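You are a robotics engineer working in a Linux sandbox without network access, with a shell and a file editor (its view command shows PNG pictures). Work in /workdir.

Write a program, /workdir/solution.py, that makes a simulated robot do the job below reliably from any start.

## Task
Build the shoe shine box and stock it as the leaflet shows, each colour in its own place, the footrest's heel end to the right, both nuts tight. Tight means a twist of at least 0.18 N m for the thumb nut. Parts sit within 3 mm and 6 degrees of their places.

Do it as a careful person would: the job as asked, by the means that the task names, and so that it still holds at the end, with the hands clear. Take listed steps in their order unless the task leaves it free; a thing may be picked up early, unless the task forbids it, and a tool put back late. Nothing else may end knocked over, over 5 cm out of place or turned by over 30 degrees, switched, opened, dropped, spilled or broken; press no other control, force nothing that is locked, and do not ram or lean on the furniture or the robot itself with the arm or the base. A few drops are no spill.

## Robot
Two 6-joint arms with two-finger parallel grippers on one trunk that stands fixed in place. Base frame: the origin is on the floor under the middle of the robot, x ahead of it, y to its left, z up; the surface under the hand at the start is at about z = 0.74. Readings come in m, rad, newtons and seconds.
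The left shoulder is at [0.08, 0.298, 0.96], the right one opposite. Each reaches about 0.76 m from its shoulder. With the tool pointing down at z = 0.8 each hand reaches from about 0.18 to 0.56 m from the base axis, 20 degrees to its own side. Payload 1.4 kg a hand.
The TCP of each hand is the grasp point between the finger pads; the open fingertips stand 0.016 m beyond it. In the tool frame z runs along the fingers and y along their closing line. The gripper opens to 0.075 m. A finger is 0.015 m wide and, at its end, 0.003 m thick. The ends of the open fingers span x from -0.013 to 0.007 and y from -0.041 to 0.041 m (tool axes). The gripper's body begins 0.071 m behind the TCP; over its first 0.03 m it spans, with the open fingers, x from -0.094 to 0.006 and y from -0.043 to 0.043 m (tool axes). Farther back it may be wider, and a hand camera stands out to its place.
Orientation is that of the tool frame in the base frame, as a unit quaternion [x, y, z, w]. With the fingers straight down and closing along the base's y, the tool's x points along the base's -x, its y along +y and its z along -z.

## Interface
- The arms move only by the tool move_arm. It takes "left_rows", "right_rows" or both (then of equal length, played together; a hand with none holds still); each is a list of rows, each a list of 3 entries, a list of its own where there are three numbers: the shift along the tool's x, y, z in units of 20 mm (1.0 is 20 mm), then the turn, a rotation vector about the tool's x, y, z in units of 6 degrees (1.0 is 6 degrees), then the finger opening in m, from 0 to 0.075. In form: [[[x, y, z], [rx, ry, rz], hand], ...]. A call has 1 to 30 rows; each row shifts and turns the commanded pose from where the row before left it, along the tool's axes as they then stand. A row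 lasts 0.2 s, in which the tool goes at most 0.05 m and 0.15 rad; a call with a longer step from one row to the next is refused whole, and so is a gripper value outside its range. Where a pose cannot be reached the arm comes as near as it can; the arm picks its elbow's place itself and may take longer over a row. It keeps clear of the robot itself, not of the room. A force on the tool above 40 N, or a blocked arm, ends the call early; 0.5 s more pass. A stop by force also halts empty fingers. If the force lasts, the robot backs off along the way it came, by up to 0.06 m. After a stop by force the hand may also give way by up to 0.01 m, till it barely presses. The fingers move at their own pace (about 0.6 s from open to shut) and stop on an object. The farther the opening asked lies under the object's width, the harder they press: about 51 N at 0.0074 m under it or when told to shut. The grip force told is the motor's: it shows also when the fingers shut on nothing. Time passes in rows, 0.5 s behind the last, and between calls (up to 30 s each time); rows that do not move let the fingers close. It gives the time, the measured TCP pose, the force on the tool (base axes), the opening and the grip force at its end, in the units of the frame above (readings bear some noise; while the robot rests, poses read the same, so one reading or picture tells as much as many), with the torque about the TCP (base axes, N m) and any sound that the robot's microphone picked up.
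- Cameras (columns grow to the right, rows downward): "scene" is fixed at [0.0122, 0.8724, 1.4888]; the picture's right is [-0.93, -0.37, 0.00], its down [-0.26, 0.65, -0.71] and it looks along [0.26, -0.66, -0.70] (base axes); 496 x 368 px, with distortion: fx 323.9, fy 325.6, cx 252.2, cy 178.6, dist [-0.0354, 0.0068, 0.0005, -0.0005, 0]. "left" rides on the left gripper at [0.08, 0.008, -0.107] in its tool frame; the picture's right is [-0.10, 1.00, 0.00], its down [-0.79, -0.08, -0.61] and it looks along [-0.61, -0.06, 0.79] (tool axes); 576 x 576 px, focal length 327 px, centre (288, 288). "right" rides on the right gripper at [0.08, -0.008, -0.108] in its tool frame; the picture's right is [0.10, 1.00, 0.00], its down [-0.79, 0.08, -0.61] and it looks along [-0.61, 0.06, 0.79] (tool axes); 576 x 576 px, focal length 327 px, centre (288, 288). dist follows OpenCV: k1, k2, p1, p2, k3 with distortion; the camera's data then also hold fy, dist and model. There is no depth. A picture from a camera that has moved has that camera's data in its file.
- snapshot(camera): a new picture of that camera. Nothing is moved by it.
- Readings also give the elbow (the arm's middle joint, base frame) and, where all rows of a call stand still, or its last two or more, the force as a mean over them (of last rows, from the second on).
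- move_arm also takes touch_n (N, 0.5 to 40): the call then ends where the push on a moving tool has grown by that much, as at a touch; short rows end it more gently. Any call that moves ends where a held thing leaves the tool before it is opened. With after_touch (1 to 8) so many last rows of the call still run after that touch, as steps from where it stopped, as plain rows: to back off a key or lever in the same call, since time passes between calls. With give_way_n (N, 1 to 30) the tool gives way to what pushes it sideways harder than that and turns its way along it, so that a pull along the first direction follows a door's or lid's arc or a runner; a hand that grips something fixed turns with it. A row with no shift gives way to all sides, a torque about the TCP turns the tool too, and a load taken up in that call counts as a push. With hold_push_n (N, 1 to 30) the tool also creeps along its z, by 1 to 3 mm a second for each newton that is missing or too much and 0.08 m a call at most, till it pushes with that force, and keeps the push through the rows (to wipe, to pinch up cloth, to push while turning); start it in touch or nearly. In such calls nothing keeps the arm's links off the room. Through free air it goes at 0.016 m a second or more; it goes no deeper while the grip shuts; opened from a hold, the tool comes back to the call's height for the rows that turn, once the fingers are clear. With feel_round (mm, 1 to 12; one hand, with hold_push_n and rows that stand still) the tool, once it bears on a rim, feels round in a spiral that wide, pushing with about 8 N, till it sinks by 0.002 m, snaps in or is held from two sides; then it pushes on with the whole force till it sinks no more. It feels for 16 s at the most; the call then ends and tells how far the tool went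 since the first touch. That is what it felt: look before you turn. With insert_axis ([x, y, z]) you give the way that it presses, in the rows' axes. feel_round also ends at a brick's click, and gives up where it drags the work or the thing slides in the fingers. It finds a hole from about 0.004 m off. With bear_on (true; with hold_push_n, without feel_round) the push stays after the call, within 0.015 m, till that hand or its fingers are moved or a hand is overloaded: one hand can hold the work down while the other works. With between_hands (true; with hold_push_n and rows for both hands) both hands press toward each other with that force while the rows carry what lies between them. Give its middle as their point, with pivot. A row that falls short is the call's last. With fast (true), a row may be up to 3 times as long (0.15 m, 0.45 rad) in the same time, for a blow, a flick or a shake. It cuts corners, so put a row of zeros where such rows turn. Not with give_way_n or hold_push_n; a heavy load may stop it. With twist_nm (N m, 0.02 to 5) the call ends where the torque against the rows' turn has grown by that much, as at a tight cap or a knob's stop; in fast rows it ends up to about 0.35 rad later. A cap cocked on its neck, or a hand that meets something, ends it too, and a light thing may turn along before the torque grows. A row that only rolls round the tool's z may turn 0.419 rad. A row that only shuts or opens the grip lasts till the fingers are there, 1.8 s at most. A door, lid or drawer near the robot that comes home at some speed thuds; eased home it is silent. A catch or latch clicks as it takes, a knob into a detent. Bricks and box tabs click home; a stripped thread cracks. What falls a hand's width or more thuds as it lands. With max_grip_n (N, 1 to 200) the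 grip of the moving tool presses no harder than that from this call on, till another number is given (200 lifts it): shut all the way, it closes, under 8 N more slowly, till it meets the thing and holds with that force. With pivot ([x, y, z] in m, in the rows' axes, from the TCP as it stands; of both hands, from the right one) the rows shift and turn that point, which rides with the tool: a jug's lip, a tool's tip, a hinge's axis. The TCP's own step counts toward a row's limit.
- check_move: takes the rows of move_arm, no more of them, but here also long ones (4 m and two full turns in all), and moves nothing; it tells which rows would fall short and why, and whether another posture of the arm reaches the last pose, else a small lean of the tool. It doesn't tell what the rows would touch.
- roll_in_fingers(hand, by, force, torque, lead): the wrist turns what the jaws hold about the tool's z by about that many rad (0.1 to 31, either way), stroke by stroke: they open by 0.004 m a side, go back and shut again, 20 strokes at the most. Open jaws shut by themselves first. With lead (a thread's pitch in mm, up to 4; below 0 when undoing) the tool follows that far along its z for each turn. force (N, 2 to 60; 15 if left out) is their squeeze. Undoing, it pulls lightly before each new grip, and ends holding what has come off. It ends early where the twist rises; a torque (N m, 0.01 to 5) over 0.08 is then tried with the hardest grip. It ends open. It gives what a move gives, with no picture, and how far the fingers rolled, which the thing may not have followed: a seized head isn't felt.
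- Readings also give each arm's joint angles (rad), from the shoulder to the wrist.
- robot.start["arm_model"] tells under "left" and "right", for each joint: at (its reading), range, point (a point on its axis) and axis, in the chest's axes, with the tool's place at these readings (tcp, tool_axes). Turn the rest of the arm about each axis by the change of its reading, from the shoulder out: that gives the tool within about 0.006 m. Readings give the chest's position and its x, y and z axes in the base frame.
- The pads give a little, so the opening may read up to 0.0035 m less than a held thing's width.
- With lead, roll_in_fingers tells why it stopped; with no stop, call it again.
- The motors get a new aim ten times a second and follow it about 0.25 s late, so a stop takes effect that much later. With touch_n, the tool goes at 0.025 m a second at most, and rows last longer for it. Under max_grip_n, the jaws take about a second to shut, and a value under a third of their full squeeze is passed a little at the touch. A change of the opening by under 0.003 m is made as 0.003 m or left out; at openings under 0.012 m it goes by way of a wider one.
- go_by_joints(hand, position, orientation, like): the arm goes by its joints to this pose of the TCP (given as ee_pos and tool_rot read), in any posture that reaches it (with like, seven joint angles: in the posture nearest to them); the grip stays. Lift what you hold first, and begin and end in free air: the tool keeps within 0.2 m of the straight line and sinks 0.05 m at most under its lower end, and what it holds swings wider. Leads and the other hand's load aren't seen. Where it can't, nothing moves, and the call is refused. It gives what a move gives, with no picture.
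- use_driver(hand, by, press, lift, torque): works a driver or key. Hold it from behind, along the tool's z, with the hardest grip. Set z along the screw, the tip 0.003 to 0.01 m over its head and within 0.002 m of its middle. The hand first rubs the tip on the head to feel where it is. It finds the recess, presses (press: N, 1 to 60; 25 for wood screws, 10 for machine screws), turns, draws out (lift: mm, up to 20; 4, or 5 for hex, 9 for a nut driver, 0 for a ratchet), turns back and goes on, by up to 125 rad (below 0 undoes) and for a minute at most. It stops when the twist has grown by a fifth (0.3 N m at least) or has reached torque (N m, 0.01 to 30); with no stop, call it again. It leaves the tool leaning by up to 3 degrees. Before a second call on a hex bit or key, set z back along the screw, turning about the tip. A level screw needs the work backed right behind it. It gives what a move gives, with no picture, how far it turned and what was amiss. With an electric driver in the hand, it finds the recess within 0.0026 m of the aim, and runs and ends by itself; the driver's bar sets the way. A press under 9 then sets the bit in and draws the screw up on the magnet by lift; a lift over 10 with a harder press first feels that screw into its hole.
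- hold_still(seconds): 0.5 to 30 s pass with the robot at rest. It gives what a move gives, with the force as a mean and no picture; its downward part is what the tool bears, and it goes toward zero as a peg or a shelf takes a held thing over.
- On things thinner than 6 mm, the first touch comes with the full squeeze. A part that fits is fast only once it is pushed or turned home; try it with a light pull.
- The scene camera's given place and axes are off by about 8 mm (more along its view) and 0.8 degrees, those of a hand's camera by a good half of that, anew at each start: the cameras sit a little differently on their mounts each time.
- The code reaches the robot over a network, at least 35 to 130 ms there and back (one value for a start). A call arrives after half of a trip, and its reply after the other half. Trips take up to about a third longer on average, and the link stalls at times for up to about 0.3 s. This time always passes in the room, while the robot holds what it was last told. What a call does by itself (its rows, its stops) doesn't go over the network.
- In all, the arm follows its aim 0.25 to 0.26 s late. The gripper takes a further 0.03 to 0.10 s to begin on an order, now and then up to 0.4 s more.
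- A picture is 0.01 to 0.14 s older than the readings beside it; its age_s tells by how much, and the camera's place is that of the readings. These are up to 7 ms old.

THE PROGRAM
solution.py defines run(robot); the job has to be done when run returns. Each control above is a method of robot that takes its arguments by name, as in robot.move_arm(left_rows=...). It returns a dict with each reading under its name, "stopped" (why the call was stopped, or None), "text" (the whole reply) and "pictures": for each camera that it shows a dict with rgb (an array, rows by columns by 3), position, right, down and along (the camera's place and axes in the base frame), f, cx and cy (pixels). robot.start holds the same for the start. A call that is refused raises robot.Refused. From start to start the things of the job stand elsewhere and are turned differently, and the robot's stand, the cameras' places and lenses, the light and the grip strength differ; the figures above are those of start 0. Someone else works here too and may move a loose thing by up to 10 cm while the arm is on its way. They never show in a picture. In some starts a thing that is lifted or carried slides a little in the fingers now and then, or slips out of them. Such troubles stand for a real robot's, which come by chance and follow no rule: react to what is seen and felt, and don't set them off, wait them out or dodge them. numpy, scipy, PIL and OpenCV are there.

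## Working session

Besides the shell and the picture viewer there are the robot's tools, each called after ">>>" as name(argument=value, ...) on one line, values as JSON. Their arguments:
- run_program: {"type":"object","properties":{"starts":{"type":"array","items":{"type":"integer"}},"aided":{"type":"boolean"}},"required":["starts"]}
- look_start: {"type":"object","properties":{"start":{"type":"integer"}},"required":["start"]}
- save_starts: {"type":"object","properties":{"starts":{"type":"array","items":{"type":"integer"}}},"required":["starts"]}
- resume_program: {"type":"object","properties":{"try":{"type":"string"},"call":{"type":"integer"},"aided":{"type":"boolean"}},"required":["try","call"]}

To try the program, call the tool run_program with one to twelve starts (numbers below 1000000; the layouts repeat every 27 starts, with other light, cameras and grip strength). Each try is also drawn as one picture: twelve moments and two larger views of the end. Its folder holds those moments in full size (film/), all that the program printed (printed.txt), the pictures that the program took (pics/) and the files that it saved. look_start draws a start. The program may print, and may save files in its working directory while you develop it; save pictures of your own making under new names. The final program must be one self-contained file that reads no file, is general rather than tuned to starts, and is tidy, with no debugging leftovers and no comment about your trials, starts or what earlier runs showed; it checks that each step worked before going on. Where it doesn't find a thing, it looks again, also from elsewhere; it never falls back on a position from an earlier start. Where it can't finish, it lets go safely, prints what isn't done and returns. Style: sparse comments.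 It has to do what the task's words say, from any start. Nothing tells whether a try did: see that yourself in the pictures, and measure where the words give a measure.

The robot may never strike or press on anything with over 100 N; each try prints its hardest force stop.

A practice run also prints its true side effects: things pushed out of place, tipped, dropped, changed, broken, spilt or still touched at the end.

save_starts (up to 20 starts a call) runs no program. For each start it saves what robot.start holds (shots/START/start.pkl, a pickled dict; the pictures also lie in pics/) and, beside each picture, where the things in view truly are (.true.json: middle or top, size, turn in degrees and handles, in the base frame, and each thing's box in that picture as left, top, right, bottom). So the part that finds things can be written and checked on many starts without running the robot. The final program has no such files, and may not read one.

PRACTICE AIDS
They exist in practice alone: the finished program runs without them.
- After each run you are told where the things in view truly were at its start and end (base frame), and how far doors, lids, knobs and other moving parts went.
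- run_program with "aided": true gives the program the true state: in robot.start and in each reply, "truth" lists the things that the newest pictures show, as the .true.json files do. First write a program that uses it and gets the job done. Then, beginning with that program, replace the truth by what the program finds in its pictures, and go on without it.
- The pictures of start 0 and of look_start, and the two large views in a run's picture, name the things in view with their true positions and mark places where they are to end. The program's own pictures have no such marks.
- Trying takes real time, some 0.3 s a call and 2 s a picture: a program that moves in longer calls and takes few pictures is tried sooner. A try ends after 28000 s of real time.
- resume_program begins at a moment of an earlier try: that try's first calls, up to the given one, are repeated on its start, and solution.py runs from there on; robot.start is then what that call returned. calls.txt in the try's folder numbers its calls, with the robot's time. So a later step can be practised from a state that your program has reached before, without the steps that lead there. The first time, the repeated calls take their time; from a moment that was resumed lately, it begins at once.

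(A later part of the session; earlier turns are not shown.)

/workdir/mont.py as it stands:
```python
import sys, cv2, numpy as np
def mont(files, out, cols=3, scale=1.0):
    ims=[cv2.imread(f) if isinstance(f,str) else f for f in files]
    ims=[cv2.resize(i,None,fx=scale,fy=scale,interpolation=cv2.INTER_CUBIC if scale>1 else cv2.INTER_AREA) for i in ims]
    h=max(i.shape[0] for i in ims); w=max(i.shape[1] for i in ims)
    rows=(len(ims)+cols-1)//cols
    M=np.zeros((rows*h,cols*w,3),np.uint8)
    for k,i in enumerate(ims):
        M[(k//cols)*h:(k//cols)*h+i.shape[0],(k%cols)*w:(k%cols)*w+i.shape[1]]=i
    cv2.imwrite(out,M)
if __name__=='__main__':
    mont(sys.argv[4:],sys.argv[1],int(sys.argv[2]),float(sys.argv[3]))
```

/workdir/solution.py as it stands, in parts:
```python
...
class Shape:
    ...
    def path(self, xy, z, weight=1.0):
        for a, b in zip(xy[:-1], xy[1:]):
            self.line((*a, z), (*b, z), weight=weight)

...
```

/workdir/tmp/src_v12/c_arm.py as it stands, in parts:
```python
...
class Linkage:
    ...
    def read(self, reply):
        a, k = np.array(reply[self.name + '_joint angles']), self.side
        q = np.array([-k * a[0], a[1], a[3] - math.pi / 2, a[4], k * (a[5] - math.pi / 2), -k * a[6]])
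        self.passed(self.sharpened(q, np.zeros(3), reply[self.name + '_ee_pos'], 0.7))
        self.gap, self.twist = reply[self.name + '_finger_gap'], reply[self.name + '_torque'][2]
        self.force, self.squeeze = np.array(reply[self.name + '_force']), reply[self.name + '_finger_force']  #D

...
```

>>> run_program(starts=[172,173,174,176,177,178,179,181,182,184,195,229])

```text
start 172: the program ran to its end; ended at 1674 s after 794 calls; force stops 0; side effects: none; picture: runs/042_start172/film.png
truly, at the start (base frame, m): shine box middle [0.419, 0.004, 0.76], turned -3.0 degrees; long divider middle [0.506, 0.442, 0.761], turned 170.0 degrees; short divider middle [0.425, 0.41, 0.761], turned -100.0 degrees; upright middle [0.52, 0.343, 0.814], turned -100.0 degrees; short divider middle [0.573, 0.385, 0.761], turned -100.0 degrees; upright middle [0.604, 0.329, 0.814], turned -100.0 degrees; footrest middle [0.477, 0.269, 0.767], turned -10.0 degrees; cream jar middle [0.273, -0.339, 0.767], turned -143.0 degrees; cream jar middle [0.304, -0.203, 0.767], turned -118.0 degrees; cream jar middle [0.258, -0.407, 0.767], turned -93.0 degrees; cream jar middle [0.269, -0.26, 0.767], turned 81.0 degrees; dauber middle [0.204, -0.339, 0.785], turned 77.0 degrees; dauber middle [0.217, -0.216, 0.783], turned -150.0 degrees; shine brush middle [0.391, -0.325, 0.768], turned 52.0 degrees; shine brush middle [0.348, -0.41, 0.768], turned -13.0 degrees; shine brush middle [0.387, -0.239, 0.768], turned -13.0 degrees
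truly, at the end (base frame, m): shine box middle [0.382, 0.003, 0.76], turned -89.0 degrees; short divider middle [0.413, -0.041, 0.765], turned -89.0 degrees; upright middle [0.385, -0.15, 0.819], turned 90.0 degrees; short divider middle [0.412, 0.047, 0.765], turned -89.0 degrees; upright middle [0.38, 0.156, 0.819], turned -90.0 degrees; footrest middle [0.383, 0.004, 0.875], turned -89.0 degrees; cream jar middle [0.319, 0.077, 0.785], turned 140.0 degrees; cream jar middle [0.319, 0.027, 0.785], turned -165.0 degrees; cream jar middle [0.319, -0.024, 0.785], turned -142.0 degrees; cream jar middle [0.322, -0.074, 0.785], turned 93.0 degrees; dauber middle [0.318, 0.121, 0.791], turned 15.0 degrees; dauber middle [0.321, -0.118, 0.791], turned -138.0 degrees; shine brush middle [0.38, 0.091, 0.773], turned 91.0 degrees; shine brush middle [0.382, 0.002, 0.773], turned 91.0 degrees; shine brush middle [0.384, -0.086, 0.773], turned 91.0 degrees; lace box middle [0.441, 0.092, 0.781], turned -89.0 degrees
The box is built and stocked, and both nuts are tight.

start 173: the program ran to its end; ended at 1976 s after 915 calls; force stops 0; side effects: none; picture: runs/042_start173/film.png
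truly, at the start (base frame, m): shine box middle [0.465, 0.189, 0.76], turned -78.0 degrees; long divider middle [0.326, 0.599, 0.761], turned -163.0 degrees; short divider middle [0.268, 0.534, 0.761], turned -73.0 degrees; upright middle [0.383, 0.517, 0.814], turned -73.0 degrees; short divider middle [0.411, 0.578, 0.761], turned -73.0 degrees; upright middle [0.464, 0.542, 0.814], turned -73.0 degrees; footrest middle [0.378, 0.432, 0.767], turned 17.0 degrees; cream jar middle [0.442, -0.191, 0.767], turned -117.0 degrees; cream jar middle [0.374, -0.064, 0.767], turned -171.0 degrees; cream jar middle [0.457, -0.259, 0.767], turned -67.0 degrees; cream jar middle [0.427, -0.122, 0.767], turned -42.0 degrees; dauber middle [0.38, -0.22, 0.785], turned 103.0 degrees; dauber middle [0.358, -0.122, 0.785], turned 103.0 degrees; shine brush middle [0.521, -0.137, 0.768], turned 13.0 degrees; shine brush middle [0.54, -0.223, 0.768], turned 13.0 degrees; shine brush middle [0.502, -0.051, 0.768], turned 13.0 degrees
truly, at the end (base frame, m): shine box middle [0.358, 0.158, 0.76], turned -96.0 degrees; long divider middle [0.388, 0.155, 0.765], turned 84.0 degrees; short divider middle [0.383, 0.111, 0.765], turned -96.0 degrees; upright middle [0.344, 0.006, 0.82], turned -97.0 degrees; short divider middle [0.393, 0.199, 0.765], turned -95.0 degrees; upright middle [0.374, 0.31, 0.82], turned -97.0 degrees; footrest middle [0.36, 0.158, 0.875], turned -95.0 degrees; cream jar middle [0.304, 0.239, 0.785], turned -81.0 degrees; cream jar middle [0.297, 0.189, 0.785], turned -131.0 degrees; cream jar middle [0.294, 0.14, 0.785], turned 0.0 degrees; cream jar middle [0.289, 0.091, 0.785], turned -3.0 degrees; dauber middle [0.308, 0.283, 0.791], turned 112.0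 degrees; dauber middle [0.283, 0.045, 0.791], turned 112.0 degrees; shine brush middle [0.367, 0.247, 0.773], turned -96.0 degrees; shine brush middle [0.35, 0.069, 0.773], turned 84.0 degrees; lace box middle [0.426, 0.242, 0.781], turned 84.0 degrees
The box is built and stocked, and both nuts are tight.

start 174: the program ran to its end; ended at 1652 s after 778 calls; force stops 0; side effects: none; picture: runs/042_start174/film.png
truly, at the start (base frame, m): shine box middle [0.445, -0.11, 0.76], turned -100.0 degrees; long divider middle [0.518, 0.308, 0.761], turned 165.0 degrees; short divider middle [0.434, 0.283, 0.761], turned -105.0 degrees; upright middle [0.523, 0.208, 0.814], turned -105.0 degrees; short divider middle [0.579, 0.245, 0.761], turned -105.0 degrees; upright middle [0.605, 0.186, 0.814], turned -105.0 degrees; footrest middle [0.474, 0.138, 0.767], turned -15.0 degrees; cream jar middle [0.267, -0.48, 0.767], turned -142.0 degrees; cream jar middle [0.297, -0.343, 0.767], turned -117.0 degrees; cream jar middle [0.252, -0.548, 0.767], turned -92.0 degrees; cream jar middle [0.282, -0.412, 0.767], turned -67.0 degrees; dauber middle [0.198, -0.48, 0.785], turned 78.0 degrees; dauber middle [0.233, -0.362, 0.783], turned -137.0 degrees; shine brush middle [0.361, -0.465, 0.768], turned -12.0 degrees; shine brush middle [0.342, -0.551, 0.768], turned -12.0 degrees; shine brush middle [0.369, -0.366, 0.768], turned 85.0 degrees
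truly, at the end (base frame, m): shine box middle [0.379, -0.075, 0.76], turned -92.0 degrees; long divider middle [0.408, -0.075, 0.765], turned 88.0 degrees; short divider middle [0.41, -0.031, 0.765], turned -92.0 degrees; upright middle [0.374, -0.227, 0.82], turned 87.0 degrees; short divider middle [0.407, -0.119, 0.765], turned -92.0 degrees; upright middle [0.383, 0.078, 0.82], turned -93.0 degrees; footrest middle [0.379, -0.074, 0.875], turned -91.0 degrees; cream jar middle [0.317, 0.003, 0.785], turned -41.0 degrees; cream jar middle [0.316, -0.047, 0.785], turned -46.0 degrees; cream jar middle [0.315, -0.097, 0.785], turned 9.0 degrees; cream jar middle [0.314, -0.148, 0.785], turned 5.0 degrees; dauber middle [0.32, 0.046, 0.791], turned 59.0 degrees; shine brush middle [0.382, 0.014, 0.773], turned 88.0 degrees; shine brush middle [0.378, -0.074, 0.773], turned 88.0 degrees; shine brush middle [0.376, -0.164, 0.773], turned 88.0 degrees; lace box middle [0.442, 0.012, 0.781], turned 88.0 degrees
The box is built and stocked, and both nuts are tight.

start 176: the program ran to its end; ended at 2093 s after 989 calls; force stops 0; side effects: none; picture: runs/042_start176/film.png
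truly, at the start (base frame, m): shine box middle [0.595, -0.071, 0.76], turned -96.0 degrees; long divider middle [0.55, 0.397, 0.761], turned -176.0 degrees; short divider middle [0.478, 0.348, 0.761], turned -86.0 degrees; upright middle [0.586, 0.304, 0.814], turned -86.0 degrees; short divider middle [0.628, 0.357, 0.761], turned -86.0 degrees; upright middle [0.671, 0.31, 0.814], turned -86.0 degrees; footrest middle [0.547, 0.21, 0.767], turned 2.0 degrees; cream jar middle [0.444, -0.425, 0.767], turned -133.0 degrees; cream jar middle [0.452, -0.285, 0.767], turned -108.0 degrees; cream jar middle [0.44, -0.495, 0.767], turned -83.0 degrees; cream jar middle [0.448, -0.355, 0.767], turned -58.0 degrees; dauber middle [0.376, -0.436, 0.785], turned 87.0 degrees; dauber middle [0.382, -0.336, 0.785], turned 87.0 degrees; shine brush middle [0.535, -0.395, 0.768], turned -3.0 degrees; shine brush middle [0.53, -0.483, 0.768], turned -3.0 degrees; shine brush middle [0.54, -0.307, 0.768], turned -3.0 degrees
truly, at the end (base frame, m): shine box middle [0.421, -0.018, 0.76], turned -88.0 degrees; long divider middle [0.451, -0.017, 0.765], turned 92.0 degrees; short divider middle [0.453, -0.062, 0.765], turned -88.0 degrees; upright middle [0.425, -0.171, 0.82], turned -89.0 degrees; short divider middle [0.45, 0.027, 0.765], turned -88.0 degrees; upright middle [0.416, 0.135, 0.82], turned -89.0 degrees; footrest middle [0.421, -0.017, 0.875], turned -88.0 degrees; cream jar middle [0.356, 0.056, 0.785], turned -162.0 degrees; cream jar middle [0.358, 0.006, 0.785], turned -123.0 degrees; cream jar middle [0.359, -0.044, 0.785], turned -142.0 degrees; cream jar middle [0.361, -0.094, 0.785], turned -117.0 degrees; dauber middle [0.355, 0.099, 0.791], turned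 28.0 degrees; dauber middle [0.362, -0.139, 0.791], turned -152.0 degrees; shine brush middle [0.419, 0.071, 0.773], turned 92.0 degrees; shine brush middle [0.42, -0.018, 0.773], turned 92.0 degrees; shine brush middle [0.423, -0.107, 0.773], turned 91.0 degrees
The box is built and stocked, and both nuts are tight.

start 177: the program ran to its end; ended at 1690 s after 785 calls; force stops 0; side effects: none; picture: runs/042_start177/film.png
truly, at the start (base frame, m): shine box middle [0.481, -0.014, 0.76], turned 166.0 degrees; long divider middle [0.524, 0.428, 0.761], turned 178.0 degrees; short divider middle [0.447, 0.385, 0.761], turned -92.0 degrees; upright middle [0.55, 0.332, 0.814], turned -92.0 degrees; short divider middle [0.597, 0.38, 0.761], turned -92.0 degrees; upright middle [0.635, 0.329, 0.814], turned -92.0 degrees; footrest middle [0.518, 0.253, 0.767], turned -2.0 degrees; cream jar middle [0.381, -0.375, 0.767], turned -136.0 degrees; cream jar middle [0.394, -0.236, 0.767], turned -111.0 degrees; cream jar middle [0.374, -0.445, 0.767], turned -86.0 degrees; cream jar middle [0.387, -0.306, 0.767], turned -61.0 degrees; dauber middle [0.312, -0.384, 0.785], turned 84.0 degrees; dauber middle [0.323, -0.308, 0.783], turned -150.0 degrees; shine brush middle [0.531, -0.349, 0.768], turned -144.0 degrees; shine brush middle [0.464, -0.437, 0.768], turned -6.0 degrees; shine brush middle [0.481, -0.262, 0.768], turned -6.0 degrees
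truly, at the end (base frame, m): shine box middle [0.372, -0.017, 0.76], turned -89.0 degrees; long divider middle [0.401, -0.017, 0.765], turned 91.0 degrees; short divider middle [0.403, -0.062, 0.765], turned -89.0 degrees; upright middle [0.374, -0.17, 0.819], turned 90.0 degrees; short divider middle [0.401, 0.027, 0.765], turned -89.0 degrees; upright middle [0.369, 0.136, 0.819], turned -90.0 degrees; footrest middle [0.373, -0.018, 0.875], turned -89.0 degrees; cream jar middle [0.308, 0.057, 0.785], turned -41.0 degrees; cream jar middle [0.309, 0.007, 0.785], turned -45.0 degrees; cream jar middle [0.31, -0.043, 0.785], turned 85.0 degrees; cream jar middle [0.311, -0.093, 0.785], turned 4.0 degrees; dauber middle [0.307, 0.101, 0.791], turned -1.0 degrees; dauber middle [0.311, -0.137, 0.791], turned -55.0 degrees; shine brush middle [0.37, 0.071, 0.773], turned -89.0 degrees; shine brush middle [0.371, -0.018, 0.773], turned 91.0 degrees; shine brush middle [0.373, -0.106, 0.773], turned 91.0 degrees
The box is built and stocked, and both nuts are tight.

start 178: the program ran to its end; ended at 1526 s after 745 calls; force stops 0; side effects: none; picture: runs/042_start178/film.png
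truly, at the start (base frame, m): shine box middle [0.504, 0.017, 0.76], turned -94.0 degrees; long divider middle [0.476, 0.451, 0.761], turned -180.0 degrees; short divider middle [0.401, 0.405, 0.761], turned -90.0 degrees; upright middle [0.507, 0.356, 0.814], turned -90.0 degrees; short divider middle [0.551, 0.407, 0.761], turned -90.0 degrees; upright middle [0.592, 0.357, 0.814], turned -90.0 degrees; footrest middle [0.477, 0.276, 0.767], turned 0.0 degrees; cream jar middle [0.379, -0.341, 0.767], turned -132.0 degrees; cream jar middle [0.36, -0.196, 0.767], turned 89.0 degrees; cream jar middle [0.376, -0.411, 0.767], turned -82.0 degrees; cream jar middle [0.382, -0.271, 0.767], turned -57.0 degrees; dauber middle [0.311, -0.353, 0.785], turned 88.0 degrees; dauber middle [0.315, -0.253, 0.785], turned 88.0 degrees; shine brush middle [0.469, -0.31, 0.768], turned -2.0 degrees; shine brush middle [0.466, -0.398, 0.768], turned -2.0 degrees; shine brush middle [0.473, -0.222, 0.768], turned -2.0 degrees
truly, at the end (base frame, m): shine box middle [0.395, 0.017, 0.76], turned -88.0 degrees; long divider middle [0.425, 0.018, 0.765], turned 92.0 degrees; short divider middle [0.427, -0.027, 0.765], turned -88.0 degrees; upright middle [0.4, -0.136, 0.819], turned -89.0 degrees; short divider middle [0.424, 0.062, 0.765], turned -88.0 degrees; upright middle [0.391, 0.17, 0.819], turned -89.0 degrees; footrest middle [0.396, 0.018, 0.875], turned -89.0 degrees; cream jar middle [0.331, 0.09, 0.785], turned -160.0 degrees; cream jar middle [0.331, 0.041, 0.785], turned -178.0 degrees; cream jar middle [0.333, -0.009, 0.785], turned -140.0 degrees; cream jar middle [0.335, -0.059, 0.785], turned 35.0 degrees; dauber middle [0.33, 0.135, 0.791], turned -120.0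 degrees; dauber middle [0.336, -0.104, 0.791], turned 30.0 degrees; shine brush middle [0.392, 0.105, 0.773], turned 92.0 degrees; shine brush middle [0.394, 0.017, 0.773], turned 92.0 degrees; shine brush middle [0.397, -0.072, 0.773], turned 92.0 degrees
The box is built and stocked, and both nuts are tight.

start 179: the program ran to its end; ended at 1786 s after 821 calls; force stops 0; side effects: none; picture: runs/042_start179/film.png
truly, at the start (base frame, m): shine box middle [0.474, 0.047, 0.76], turned -83.0 degrees; long divider middle [0.371, 0.489, 0.761], turned -169.0 degrees; short divider middle [0.306, 0.43, 0.761], turned -79.0 degrees; upright middle [0.419, 0.402, 0.814], turned -79.0 degrees; short divider middle [0.453, 0.46, 0.761], turned -79.0 degrees; upright middle [0.502, 0.419, 0.814], turned -79.0 degrees; footrest middle [0.405, 0.318, 0.767], turned 11.0 degrees; cream jar middle [0.457, -0.334, 0.767], turned -119.0 degrees; cream jar middle [0.387, -0.204, 0.767], turned -31.0 degrees; cream jar middle [0.47, -0.403, 0.767], turned -69.0 degrees; cream jar middle [0.378, -0.313, 0.767], turned -4.0 degrees; dauber middle [0.394, -0.361, 0.785], turned 101.0 degrees; dauber middle [0.443, -0.191, 0.783], turned 159.0 degrees; shine brush middle [0.538, -0.283, 0.768], turned 11.0 degrees; shine brush middle [0.554, -0.37, 0.768], turned 11.0 degrees; shine brush middle [0.522, -0.197, 0.768], turned 11.0 degrees
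truly, at the end (base frame, m): shine box middle [0.379, 0.012, 0.76], turned -92.0 degrees; short divider middle [0.407, -0.034, 0.765], turned -92.0 degrees; upright middle [0.373, -0.141, 0.82], turned 87.0 degrees; short divider middle [0.411, 0.056, 0.765], turned -92.0 degrees; upright middle [0.385, 0.165, 0.82], turned -93.0 degrees; footrest middle [0.379, 0.013, 0.875], turned -92.0 degrees; cream jar middle [0.319, 0.091, 0.785], turned -163.0 degrees; cream jar middle [0.318, 0.041, 0.785], turned -89.0 degrees; cream jar middle [0.315, -0.01, 0.785], turned -143.0 degrees; cream jar middle [0.314, -0.061, 0.785], turned -107.0 degrees; dauber middle [0.321, 0.134, 0.791], turned -2.0 degrees; dauber middle [0.311, -0.105, 0.791], turned 116.0 degrees; shine brush middle [0.381, 0.103, 0.773], turned 88.0 degrees; shine brush middle [0.379, 0.012, 0.773], turned 88.0 degrees; shine brush middle [0.374, -0.077, 0.773], turned 88.0 degrees; lace box middle [0.444, 0.1, 0.781], turned -92.0 degrees
The box is built and stocked, and both nuts are tight.

start 181: the program ran to its end; ended at 1667 s after 820 calls; force stops 0; side effects: none; picture: runs/042_start181/film.png
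truly, at the start (base frame, m): shine box middle [0.419, -0.089, 0.76], turned 24.0 degrees; long divider middle [0.465, 0.359, 0.761], turned 173.0 degrees; short divider middle [0.386, 0.323, 0.761], turned -97.0 degrees; upright middle [0.446, 0.263, 0.812], turned -22.0 degrees; short divider middle [0.534, 0.306, 0.761], turned -97.0 degrees; upright middle [0.568, 0.251, 0.814], turned -97.0 degrees; footrest middle [0.444, 0.185, 0.767], turned -7.0 degrees; cream jar middle [0.322, -0.46, 0.767], turned -135.0 degrees; cream jar middle [0.299, -0.32, 0.767], turned -171.0 degrees; cream jar middle [0.316, -0.53, 0.767], turned -85.0 degrees; cream jar middle [0.328, -0.39, 0.767], turned -60.0 degrees; dauber middle [0.254, -0.469, 0.785], turned 85.0 degrees; dauber middle [0.262, -0.37, 0.785], turned 85.0 degrees; shine brush middle [0.425, -0.431, 0.768], turned -123.0 degrees; shine brush middle [0.406, -0.52, 0.768], turned -5.0 degrees; shine brush middle [0.421, -0.345, 0.768], turned -5.0 degrees
truly, at the end (base frame, m): shine box middle [0.377, -0.043, 0.76], turned -93.0 degrees; long divider middle [0.407, -0.045, 0.765], turned 87.0 degrees; short divider middle [0.405, -0.089, 0.765], turned -93.0 degrees; upright middle [0.368, -0.196, 0.819], turned -94.0 degrees; short divider middle [0.409, -0.001, 0.765], turned -93.0 degrees; upright middle [0.385, 0.11, 0.819], turned -94.0 degrees; footrest middle [0.376, -0.044, 0.875], turned -93.0 degrees; cream jar middle [0.319, 0.035, 0.785], turned -132.0 degrees; cream jar middle [0.315, -0.015, 0.785], turned 131.0 degrees; cream jar middle [0.313, -0.064, 0.785], turned -142.0 degrees; cream jar middle [0.31, -0.115, 0.785], turned 3.0 degrees; dauber middle [0.321, 0.079, 0.791], turned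 88.0 degrees; dauber middle [0.308, -0.158, 0.791], turned 58.0 degrees; shine brush middle [0.381, 0.045, 0.773], turned -93.0 degrees; shine brush middle [0.377, -0.042, 0.773], turned 87.0 degrees; shine brush middle [0.372, -0.132, 0.773], turned 87.0 degrees
The box is built and stocked, and both nuts are tight.

start 182: the program ran to its end; ended at 2070 s after 960 calls; force stops 0; side effects: none; picture: runs/042_start182/film.png
truly, at the start (base frame, m): shine box middle [0.563, 0.105, 0.76], turned -72.0 degrees; long divider middle [0.44, 0.529, 0.761], turned -169.0 degrees; short divider middle [0.375, 0.47, 0.761], turned -79.0 degrees; upright middle [0.488, 0.441, 0.814], turned -79.0 degrees; short divider middle [0.522, 0.499, 0.761], turned -79.0 degrees; upright middle [0.571, 0.458, 0.814], turned -79.0 degrees; footrest middle [0.474, 0.357, 0.767], turned 11.0 degrees; cream jar middle [0.546, -0.296, 0.767], turned -118.0 degrees; cream jar middle [0.474, -0.161, 0.767], turned 46.0 degrees; cream jar middle [0.56, -0.365, 0.767], turned -68.0 degrees; cream jar middle [0.532, -0.228, 0.767], turned -43.0 degrees; dauber middle [0.483, -0.324, 0.785], turned 102.0 degrees; dauber middle [0.459, -0.265, 0.783], turned 53.0 degrees; shine brush middle [0.626, -0.244, 0.768], turned 12.0 degrees; shine brush middle [0.644, -0.33, 0.768], turned 12.0 degrees; shine brush middle [0.608, -0.158, 0.768], turned 12.0 degrees
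truly, at the end (base frame, m): shine box middle [0.433, 0.047, 0.76], turned -88.0 degrees; long divider middle [0.462, 0.048, 0.765], turned 92.0 degrees; short divider middle [0.464, 0.004, 0.765], turned -88.0 degrees; upright middle [0.437, -0.106, 0.819], turned -89.0 degrees; short divider middle [0.461, 0.092, 0.765], turned -88.0 degrees; upright middle [0.428, 0.2, 0.819], turned -89.0 degrees; footrest middle [0.433, 0.047, 0.875], turned -88.0 degrees; cream jar middle [0.368, 0.121, 0.785], turned -38.0 degrees; cream jar middle [0.37, 0.072, 0.785], turned -23.0 degrees; cream jar middle [0.371, 0.021, 0.785], turned 162.0 degrees; cream jar middle [0.371, -0.03, 0.785], turned -173.0 degrees; dauber middle [0.367, 0.165, 0.791], turned -149.0 degrees; dauber middle [0.373, -0.073, 0.791], turned 43.0 degrees; shine brush middle [0.43, 0.136, 0.773], turned 92.0 degrees; shine brush middle [0.432, 0.046, 0.773], turned 92.0 degrees; shine brush middle [0.435, -0.042, 0.773], turned 92.0 degrees
The box is built and stocked, and both nuts are tight.

start 184: the program ran to its end; ended at 1723 s after 807 calls; force stops 0; side effects: none; picture: runs/042_start184/film.png
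truly, at the start (base frame, m): shine box middle [0.398, 0.024, 0.76], turned 25.0 degrees; long divider middle [0.325, 0.429, 0.761], turned -171.0 degrees; short divider middle [0.258, 0.372, 0.761], turned -81.0 degrees; upright middle [0.343, 0.355, 0.812], turned 112.0 degrees; short divider middle [0.406, 0.396, 0.761], turned -81.0 degrees; upright middle [0.454, 0.353, 0.814], turned -81.0 degrees; footrest middle [0.353, 0.256, 0.767], turned 9.0 degrees; cream jar middle [0.395, -0.382, 0.767], turned -120.0 degrees; cream jar middle [0.328, -0.252, 0.767], turned -178.0 degrees; cream jar middle [0.407, -0.451, 0.767], turned -70.0 degrees; cream jar middle [0.384, -0.313, 0.767], turned -45.0 degrees; dauber middle [0.332, -0.408, 0.785], turned 100.0 degrees; dauber middle [0.553, -0.289, 0.783], turned -164.0 degrees; shine brush middle [0.477, -0.333, 0.768], turned 10.0 degrees; shine brush middle [0.492, -0.419, 0.768], turned 10.0 degrees; shine brush middle [0.463, -0.246, 0.768], turned 10.0 degrees
truly, at the end (base frame, m): shine box middle [0.384, 0.0, 0.76], turned -89.0 degrees; long divider middle [0.414, 0.001, 0.765], turned 91.0 degrees; short divider middle [0.414, 0.045, 0.765], turned -89.0 degrees; upright middle [0.381, 0.153, 0.819], turned 90.0 degrees; short divider middle [0.415, -0.044, 0.765], turned -89.0 degrees; upright middle [0.388, -0.153, 0.819], turned -90.0 degrees; footrest middle [0.385, 0.001, 0.875], turned -88.0 degrees; cream jar middle [0.321, 0.075, 0.785], turned -159.0 degrees; cream jar middle [0.321, 0.023, 0.785], turned 113.0 degrees; cream jar middle [0.322, -0.027, 0.785], turned 11.0 degrees; cream jar middle [0.323, -0.076, 0.785], turned -114.0 degrees; dauber middle [0.32, 0.118, 0.791], turned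 91.0 degrees; dauber middle [0.324, -0.12, 0.791], turned -52.0 degrees; shine brush middle [0.383, 0.089, 0.773], turned 91.0 degrees; shine brush middle [0.385, 0.001, 0.773], turned 90.0 degrees; shine brush middle [0.386, -0.089, 0.773], turned 91.0 degrees
The box is built and stocked, and both nuts are tight.

start 195: the program ran to its end; ended at 1525 s after 727 calls; force stops 0; side effects: none; picture: runs/042_start195/film.png
truly, at the start (base frame, m): shine box middle [0.465, -0.005, 0.76], turned -78.0 degrees; long divider middle [0.334, 0.414, 0.761], turned -167.0 degrees; short divider middle [0.271, 0.354, 0.761], turned -77.0 degrees; upright middle [0.385, 0.329, 0.814], turned -77.0 degrees; short divider middle [0.417, 0.388, 0.761], turned -77.0 degrees; upright middle [0.468, 0.348, 0.814], turned -77.0 degrees; footrest middle [0.374, 0.244, 0.767], turned 13.0 degrees; cream jar middle [0.445, -0.379, 0.767], turned -117.0 degrees; cream jar middle [0.339, -0.262, 0.767], turned -3.0 degrees; cream jar middle [0.461, -0.447, 0.767], turned -67.0 degrees; cream jar middle [0.416, -0.29, 0.767], turned -152.0 degrees; dauber middle [0.384, -0.409, 0.785], turned 103.0 degrees; dauber middle [0.377, -0.354, 0.783], turned -108.0 degrees; shine brush middle [0.511, -0.321, 0.768], turned 123.0 degrees; shine brush middle [0.544, -0.41, 0.768], turned 13.0 degrees; shine brush middle [0.504, -0.239, 0.768], turned 13.0 degrees
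truly, at the end (base frame, m): shine box middle [0.384, 0.001, 0.76], turned -89.0 degrees; long divider middle [0.413, 0.002, 0.765], turned 91.0 degrees; short divider middle [0.414, -0.043, 0.765], turned -89.0 degrees; upright middle [0.386, -0.152, 0.819], turned -90.0 degrees; short divider middle [0.413, 0.046, 0.765], turned -89.0 degrees; upright middle [0.382, 0.154, 0.819], turned -90.0 degrees; footrest middle [0.384, 0.002, 0.875], turned -89.0 degrees; cream jar middle [0.32, 0.075, 0.785], turned -160.0 degrees; cream jar middle [0.321, 0.025, 0.785], turned -75.0 degrees; cream jar middle [0.321, -0.025, 0.785], turned -140.0 degrees; cream jar middle [0.322, -0.075, 0.785], turned 136.0 degrees; dauber middle [0.32, 0.119, 0.791], turned -29.0 degrees; dauber middle [0.322, -0.119, 0.791], turned -150.0 degrees; shine brush middle [0.383, 0.091, 0.773], turned -89.0 degrees; shine brush middle [0.383, 0.001, 0.773], turned 91.0 degrees; shine brush middle [0.384, -0.088, 0.773], turned 91.0 degrees
The box is built and stocked, and both nuts are tight.

start 229: the program ran to its end; ended at 1774 s after 827 calls; force stops 0; side effects: none; picture: runs/042_start229/film.png
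truly, at the start (base frame, m): shine box middle [0.464, -0.005, 0.76], turned -91.0 degrees; long divider middle [0.334, 0.413, 0.761], turned -171.0 degrees; short divider middle [0.267, 0.358, 0.761], turned -81.0 degrees; upright middle [0.378, 0.324, 0.814], turned -81.0 degrees; short divider middle [0.415, 0.38, 0.761], turned -81.0 degrees; upright middle [0.462, 0.336, 0.814], turned -81.0 degrees; footrest middle [0.36, 0.24, 0.767], turned 9.0 degrees; cream jar middle [0.355, -0.391, 0.767], turned -125.0 degrees; cream jar middle [0.307, -0.243, 0.767], turned -18.0 degrees; cream jar middle [0.361, -0.46, 0.767], turned -75.0 degrees; cream jar middle [0.348, -0.321, 0.767], turned -50.0 degrees; dauber middle [0.289, -0.412, 0.785], turned 95.0 degrees; dauber middle [0.287, -0.348, 0.783], turned 166.0 degrees; shine brush middle [0.44, -0.348, 0.768], turned 5.0 degrees; shine brush middle [0.448, -0.435, 0.768], turned 5.0 degrees; shine brush middle [0.432, -0.26, 0.768], turned 5.0 degrees
truly, at the end (base frame, m): shine box middle [0.379, -0.002, 0.76], turned -92.0 degrees; long divider middle [0.409, -0.002, 0.765], turned 88.0 degrees; short divider middle [0.411, 0.042, 0.765], turned -92.0 degrees; upright middle [0.373, -0.155, 0.819], turned -93.0 degrees; short divider middle [0.407, -0.047, 0.765], turned -92.0 degrees; upright middle [0.385, 0.151, 0.819], turned -93.0 degrees; footrest middle [0.38, 0.0, 0.875], turned -92.0 degrees; cream jar middle [0.32, 0.076, 0.785], turned -164.0 degrees; cream jar middle [0.317, 0.027, 0.785], turned -87.0 degrees; cream jar middle [0.315, -0.024, 0.785], turned -144.0 degrees; cream jar middle [0.313, -0.074, 0.785], turned -119.0 degrees; dauber middle [0.321, 0.12, 0.791], turned -124.0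 degrees; dauber middle [0.312, -0.118, 0.791], turned 66.0 degrees; shine brush middle [0.379, -0.002, 0.773], turned 88.0 degrees; shine brush middle [0.376, -0.09, 0.773], turned 88.0 degrees; lace box middle [0.442, 0.086, 0.781], turned -92.0 degrees
The box is built and stocked, and both nuts are tight.
```

```bash
cd /workdir; cmp solution.py tmp/final_v12.py && echo same as final; cmp solution.py runs/042_start229/solution.py && echo same as run
python3 dev/truth.py \
"-89 box 382,3 sd 413,-41 412,47 up 385,-150 380,156 fr 383,4 jar 319,77 319,27 319,-24 322,-74 db 318,121 321,-118 br 380,91 382,2 384,-86 ct 441,92" \
"-96 box 358,158 ld 388,155 sd 383,111 393,199 up 344,6 374,310 fr 360,158 jar 304,239 297,189 294,140 289,91 db 308,283 283,45 br 367,247 350,69 ct 426,242" \
"-92 box 379,-75 ld 408,-75 sd 410,-31 407,-119 up 374,-227 383,78 fr 379,-74 jar 317,3 316,-47 315,-97 314,-148 db 320,46 br 382,14 378,-74 376,-164 ct 442,12" \
"-88 box 421,-18 ld 451,-17 sd 453,-62 450,27 up 425,-171 416,135 fr 421,-17 jar 356,56 358,6 359,-44 361,-94 db 355,99 362,-139 br 419,71 420,-18 423,-107" \
"-89 box 372,-17 ld 401,-17 sd 403,-62 401,27 up 374,-170 369,136 fr 373,-18 jar 308,57 309,7 310,-43 311,-93 db 307,101 311,-137 br 370,71 371,-18 373,-106" \
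"-88 box 395,17 ld 425,18 sd 427,-27 424,62 up 400,-136 391,170 fr 396,18 jar 331,90 331,41 333,-9 335,-59 db 330,135 336,-104 br 392,105 394,17 397,-72" \
"-92 box 379,12 sd 407,-34 411,56 up 373,-141 385,165 fr 379,13 jar 319,91 318,41 315,-10 314,-61 db 321,134 311,-105 br 381,103 379,12 374,-77 ct 444,100" \
"-93 box 377,-43 ld 407,-45 sd 405,-89 409,-1 up 368,-196 385,110 fr 376,-44 jar 319,35 315,-15 313,-64 310,-115 db 321,79 308,-158 br 381,45 377,-42 372,-132" \
"-88 box 433,47 ld 462,48 sd 464,4 461,92 up 437,-106 428,200 fr 433,47 jar 368,121 370,72 371,21 371,-30 db 367,165 373,-73 br 430,136 432,46 435,-42" \
"-89 box 384,0 ld 414,1 sd 414,45 415,-44 up 381,153 388,-153 fr 385,1 jar 321,75 321,23 322,-27 323,-76 db 320,118 324,-120 br 383,89 385,1 386,-89" \
"-89 box 384,1 ld 413,2 sd 414,-43 413,46 up 386,-152 382,154 fr 384,2 jar 320,75 321,25 321,-25 322,-75 db 320,119 322,-119 br 383,91 383,1 384,-88" \
"-92 box 379,-2 ld 409,-2 sd 411,42 407,-47 up 373,-155 385,151 fr 380,0 jar 320,76 317,27 315,-24 313,-74 db 321,120 312,-118 br 379,-2 376,-90 ct 442,86"
ls runs/042_start172 runs/042_start172/film; ls runs/042_start172/pics | grep png | sort -n | tail -6
cat > tmp/v.py <<'E'
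import glob,cv2,sys,numpy as np
sys.path.insert(0,'/workdir')
from mont import mont
for name,side in (('a','left'),('b','right')):
    ims=[]
    for d in sorted(glob.glob('/workdir/runs/042_*')):
        fs=sorted(glob.glob(d+f'/pics/*_{side}.png'),key=lambda f:int(f.split('/')[-1].split('_')[0]))
        im=np.ascontiguousarray(cv2.imread(fs[-2])[:400][::-1,::-1]); cv2.putText(im,d[-3:],(5,390),0,0.9,(0,0,255),2); ims.append(im)
    mont(ims,f'/workdir/tmp/{name}.png',4,0.8)
E
python3 tmp/v.py
```

```text
same as final
same as run
br-89(0.8,-0.8) br0(0.8,-0.2) br89(-0.2,0.4) ct-89(0.8,-0.3) | worst (1.6, 'jar')
br-89(-0.3,-0.1) br89(0.4,0.8) ct-89(-1.3,-1.4) | worst (1.9, 'ct')
br-89(0.5,1.0) br0(-0.4,-0.4) br89(0.5,0.3) ct-89(0.8,0.5) | worst (1.1, 'db')
br-89(0.1,0.7) br0(0.0,-0.9) br89(0.0,-0.4) | worst (1.2, 'jar')
br-89(0.7,-0.2) br0(0.7,-0.6) br89(-0.3,-0.0) | worst (1.3, 'fr')
br-89(1.0,-0.6) br0(0.0,-1.1) br89(0.0,-0.6) | worst (1.2, 'db')
br-89(-1.8,-1.5) br0(0.2,0.2) br89(0.3,-1.2) ct-89(-1.3,1.1) | worst (2.3, 'br')
br-89(0.8,-0.6) br0(-1.2,0.3) br89(-0.1,0.2) | worst (1.3, 'fr')
br-89(0.2,0.0) br0(1.2,-0.5) br89(0.2,0.1) | worst (1.9, 'jar')
br-89(0.1,0.7) br0(-0.9,0.9) br89(0.0,-0.0) | worst (1.7, 'jar')
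br-89(-0.9,0.6) br0(0.1,-0.5) br89(0.0,-0.7) | worst (1.1, 'br')
br0(0.5,0.2) br89(-0.5,0.6) ct-89(-0.9,-0.9) | worst (1.8, 'fr')
runs/042_start172:
calls.txt
film
film.png
pics
printed.txt
solution.py

runs/042_start172/film:
00_0s.png
01_45s.png
02_121s.png
03_186s.png
04_261s.png
05_404s.png
06_556s.png
07_850s.png
08_995s.png
09_1164s.png
10_1440s.png
11_1674s.png
776_right.png
841_right.png
845_left.png
847_left.png
851_right.png
853_right.png
```

View /workdir/tmp/a.png

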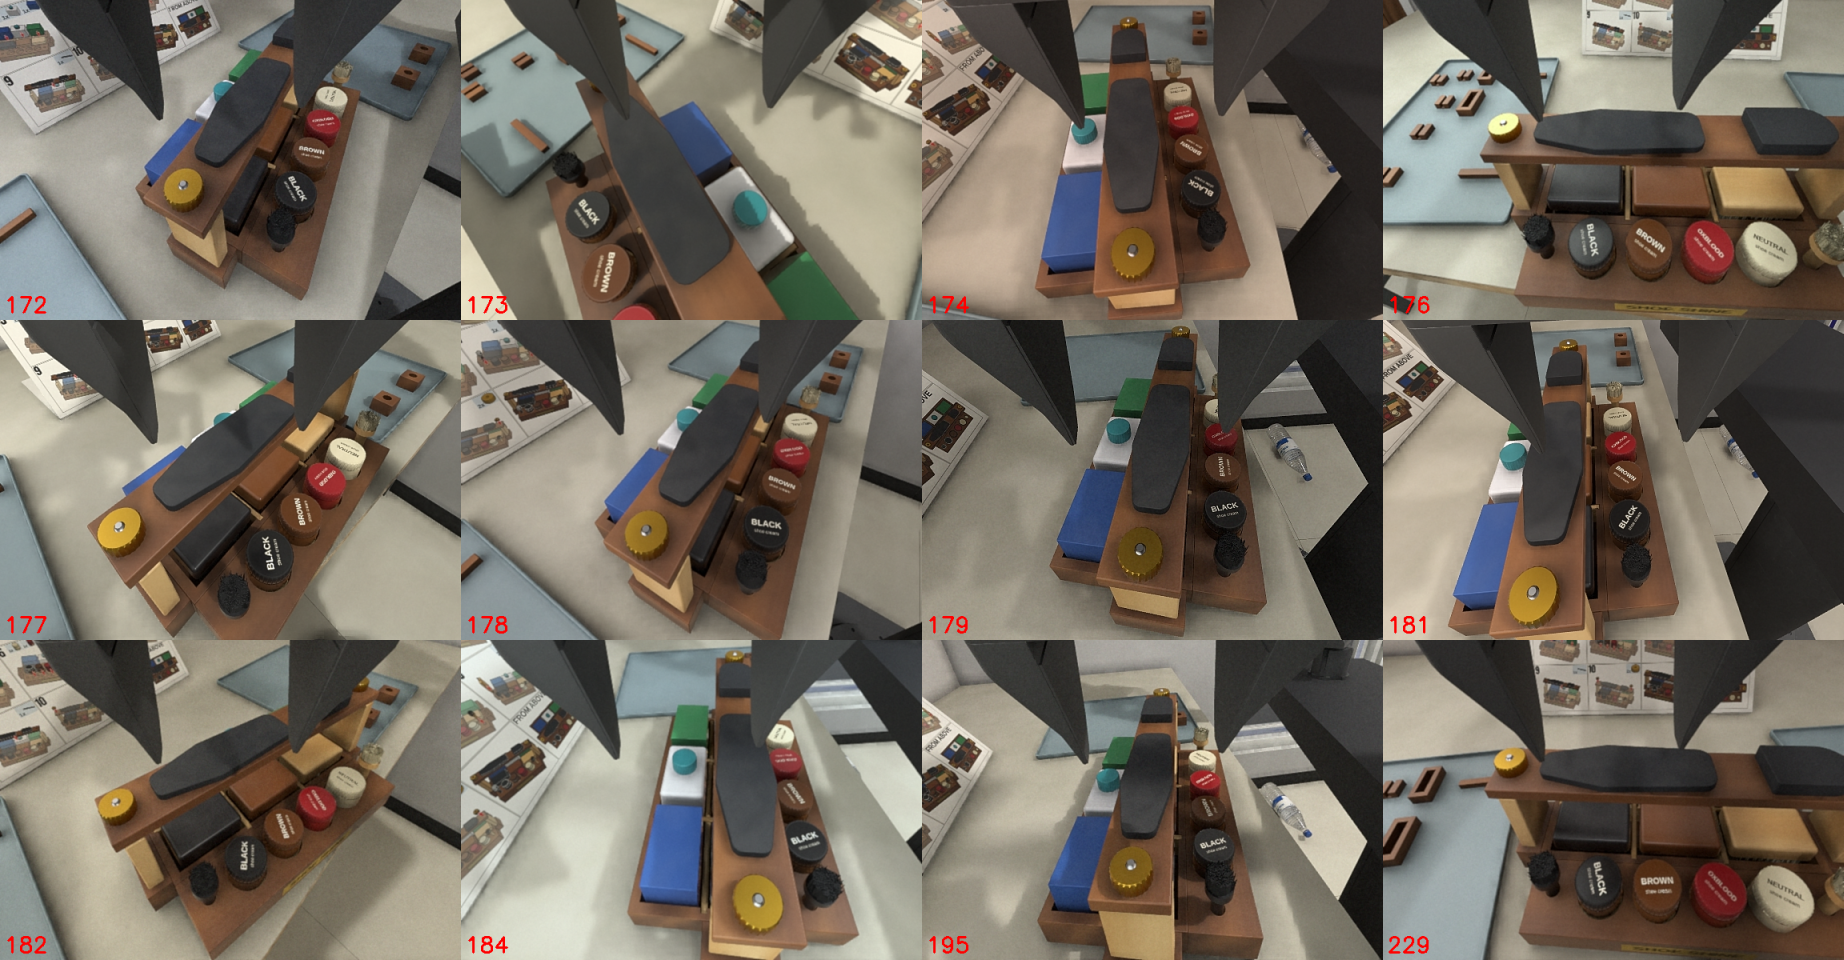

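View /workdir/tmp/b.png

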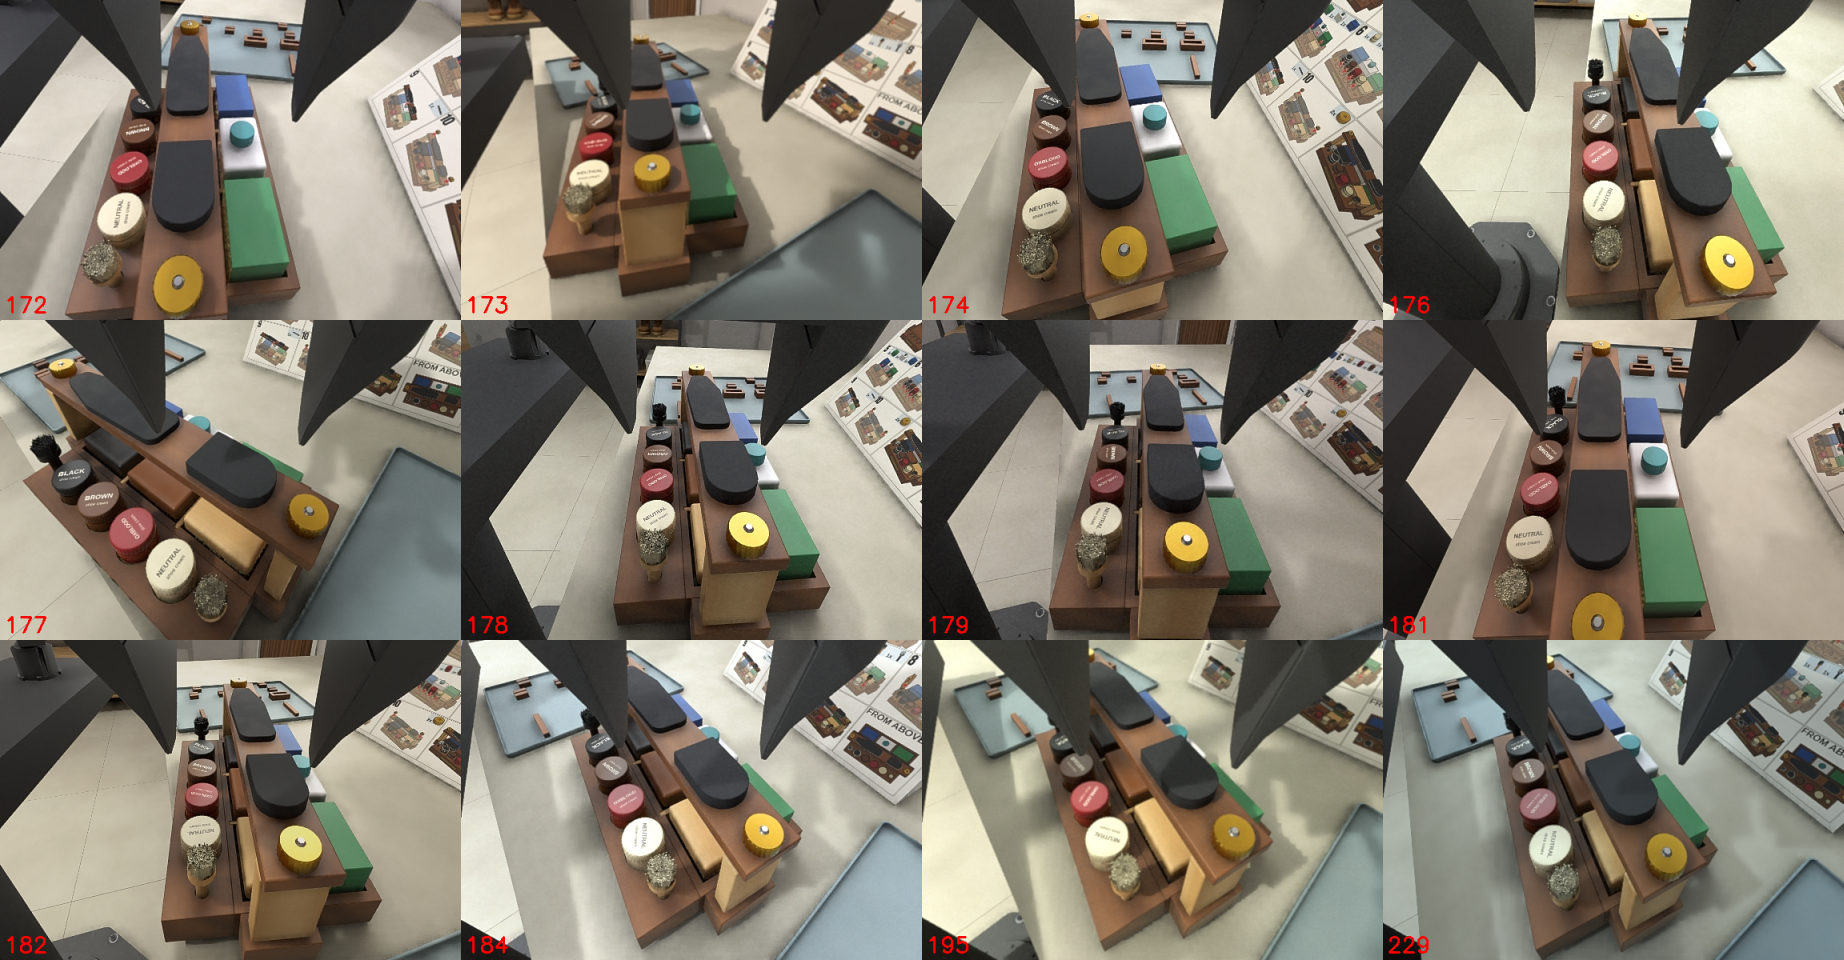

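```bash
cd /workdir; cat runs/042_*/calls.txt | cut -d' ' -f4- | sort | uniq -c | sort -rn | head; cat runs/042_*/printed.txt | sort | uniq -c
cat > tmp/r.py <<'E'
import glob,re
for d in sorted(glob.glob('/workdir/runs/04[02]_*')):
    c=[(int(l.split()[0]),l.split()[3]) for l in open(d+'/calls.txt') if l[0].isdigit()]
    hits=[a[0] for a,b in zip(c,c[1:]) if a[1]==b[1]=='go_by_joints']
    hits=[h for i,h in enumerate(hits) if not i or h-hits[i-1]>2]
    t=re.findall(r'\[(\d+)\] TROUBLE',open(d+'/log.txt').read()) if '040' in d else ''
    print(d[-12:],hits,t)
E
python3 tmp/r.py
```

```text
   7277 move_arm
   2268 snapshot
    423 go_by_joints
     12 The box is built and stocked, and both nuts are tight.
040_start159 [1, 548] ['547']
040_start160 [1] []
040_start161 [1, 51, 672] ['50', '671']
040_start162 [1, 152, 368, 473] ['151', '367', '474', '509', '547']
040_start163 [1, 371] ['370']
040_start164 [1] []
040_start165 [1] []
040_start166 [1, 51] ['50']
040_start167 [1, 178] ['178']
040_start168 [1, 105, 117, 127, 137, 147, 157, 167, 177, 187, 197, 208, 218, 228, 238, 248, 258, 268, 278, 288, 298, 308, 318, 328] ['104', '116', '126', '136', '146', '156', '166', '176', '186', '196', '207', '217', '227', '237', '247', '257', '267', '277', '287', '297', '307', '317', '327']
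040_start169 [1] []
040_start171 [1, 165, 322, 600, 620] ['165', '322', '600', '620']
042_start172 [1, 287] 
042_start173 [1, 722] 
042_start174 [1, 491] 
042_start176 [1, 336, 419, 626, 877] 
042_start177 [1, 405] 
042_start178 [1] 
042_start179 [1, 198, 242, 341, 347] 
042_start181 [1] 
042_start182 [1] 
042_start184 [1, 285] 
042_start195 [1] 
042_start229 [1, 304] 
```

View /workdir/runs/042_start176/film.png

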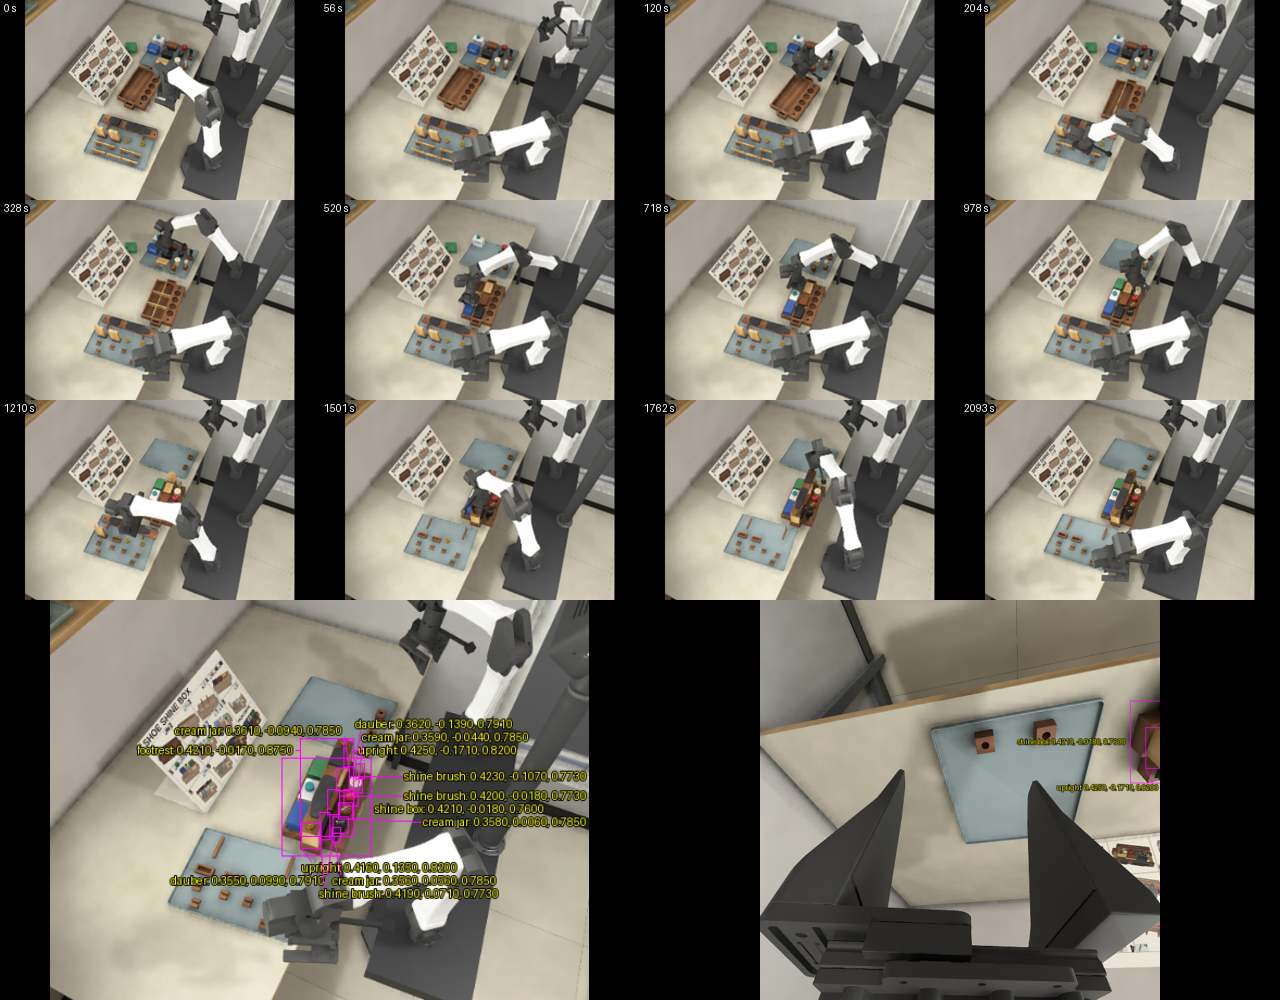

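```bash
cd /workdir; cat > tmp/w.py <<'E'
import glob,cv2,sys,numpy as np
sys.path.insert(0,'/workdir')
from mont import mont
E=[(172,287),(173,722),(174,491),(176,336),(176,419),(176,626),(176,877),(177,405),(184,285),(229,304),(179,198),(179,242),(179,341),(179,347)]
for name,part in (('a',E[:5]),('b',E[5:10]),('c',E[10:])):
    ims=[]
    for n,c in part:
        d=f'/workdir/runs/042_start{n}'
        fs=sorted((f for f in glob.glob(d+'/pics/*.png') if 'scene' not in f),key=lambda f:int(f.split('/')[-1].split('_')[0]))
        calls=[int(l.split()[0]) for l in open(d+'/calls.txt') if 'snapshot' in l]; fs=fs[len(fs)-len(calls):]
        k=max(i for i,x in enumerate(calls) if x<c)
        for j in (k-2,k-1,k,k+1):
            im=np.ascontiguousarray(cv2.imread(fs[j])[:400][::-1,::-1]); cv2.putText(im,f'{n}@{c}: {calls[j]}',(5,390),0,0.9,(0,0,255),2); ims.append(im)
    mont(ims,f'/workdir/tmp/{name}.png',4,0.7)
E
python3 tmp/w.py
```

```text
(no output)
```

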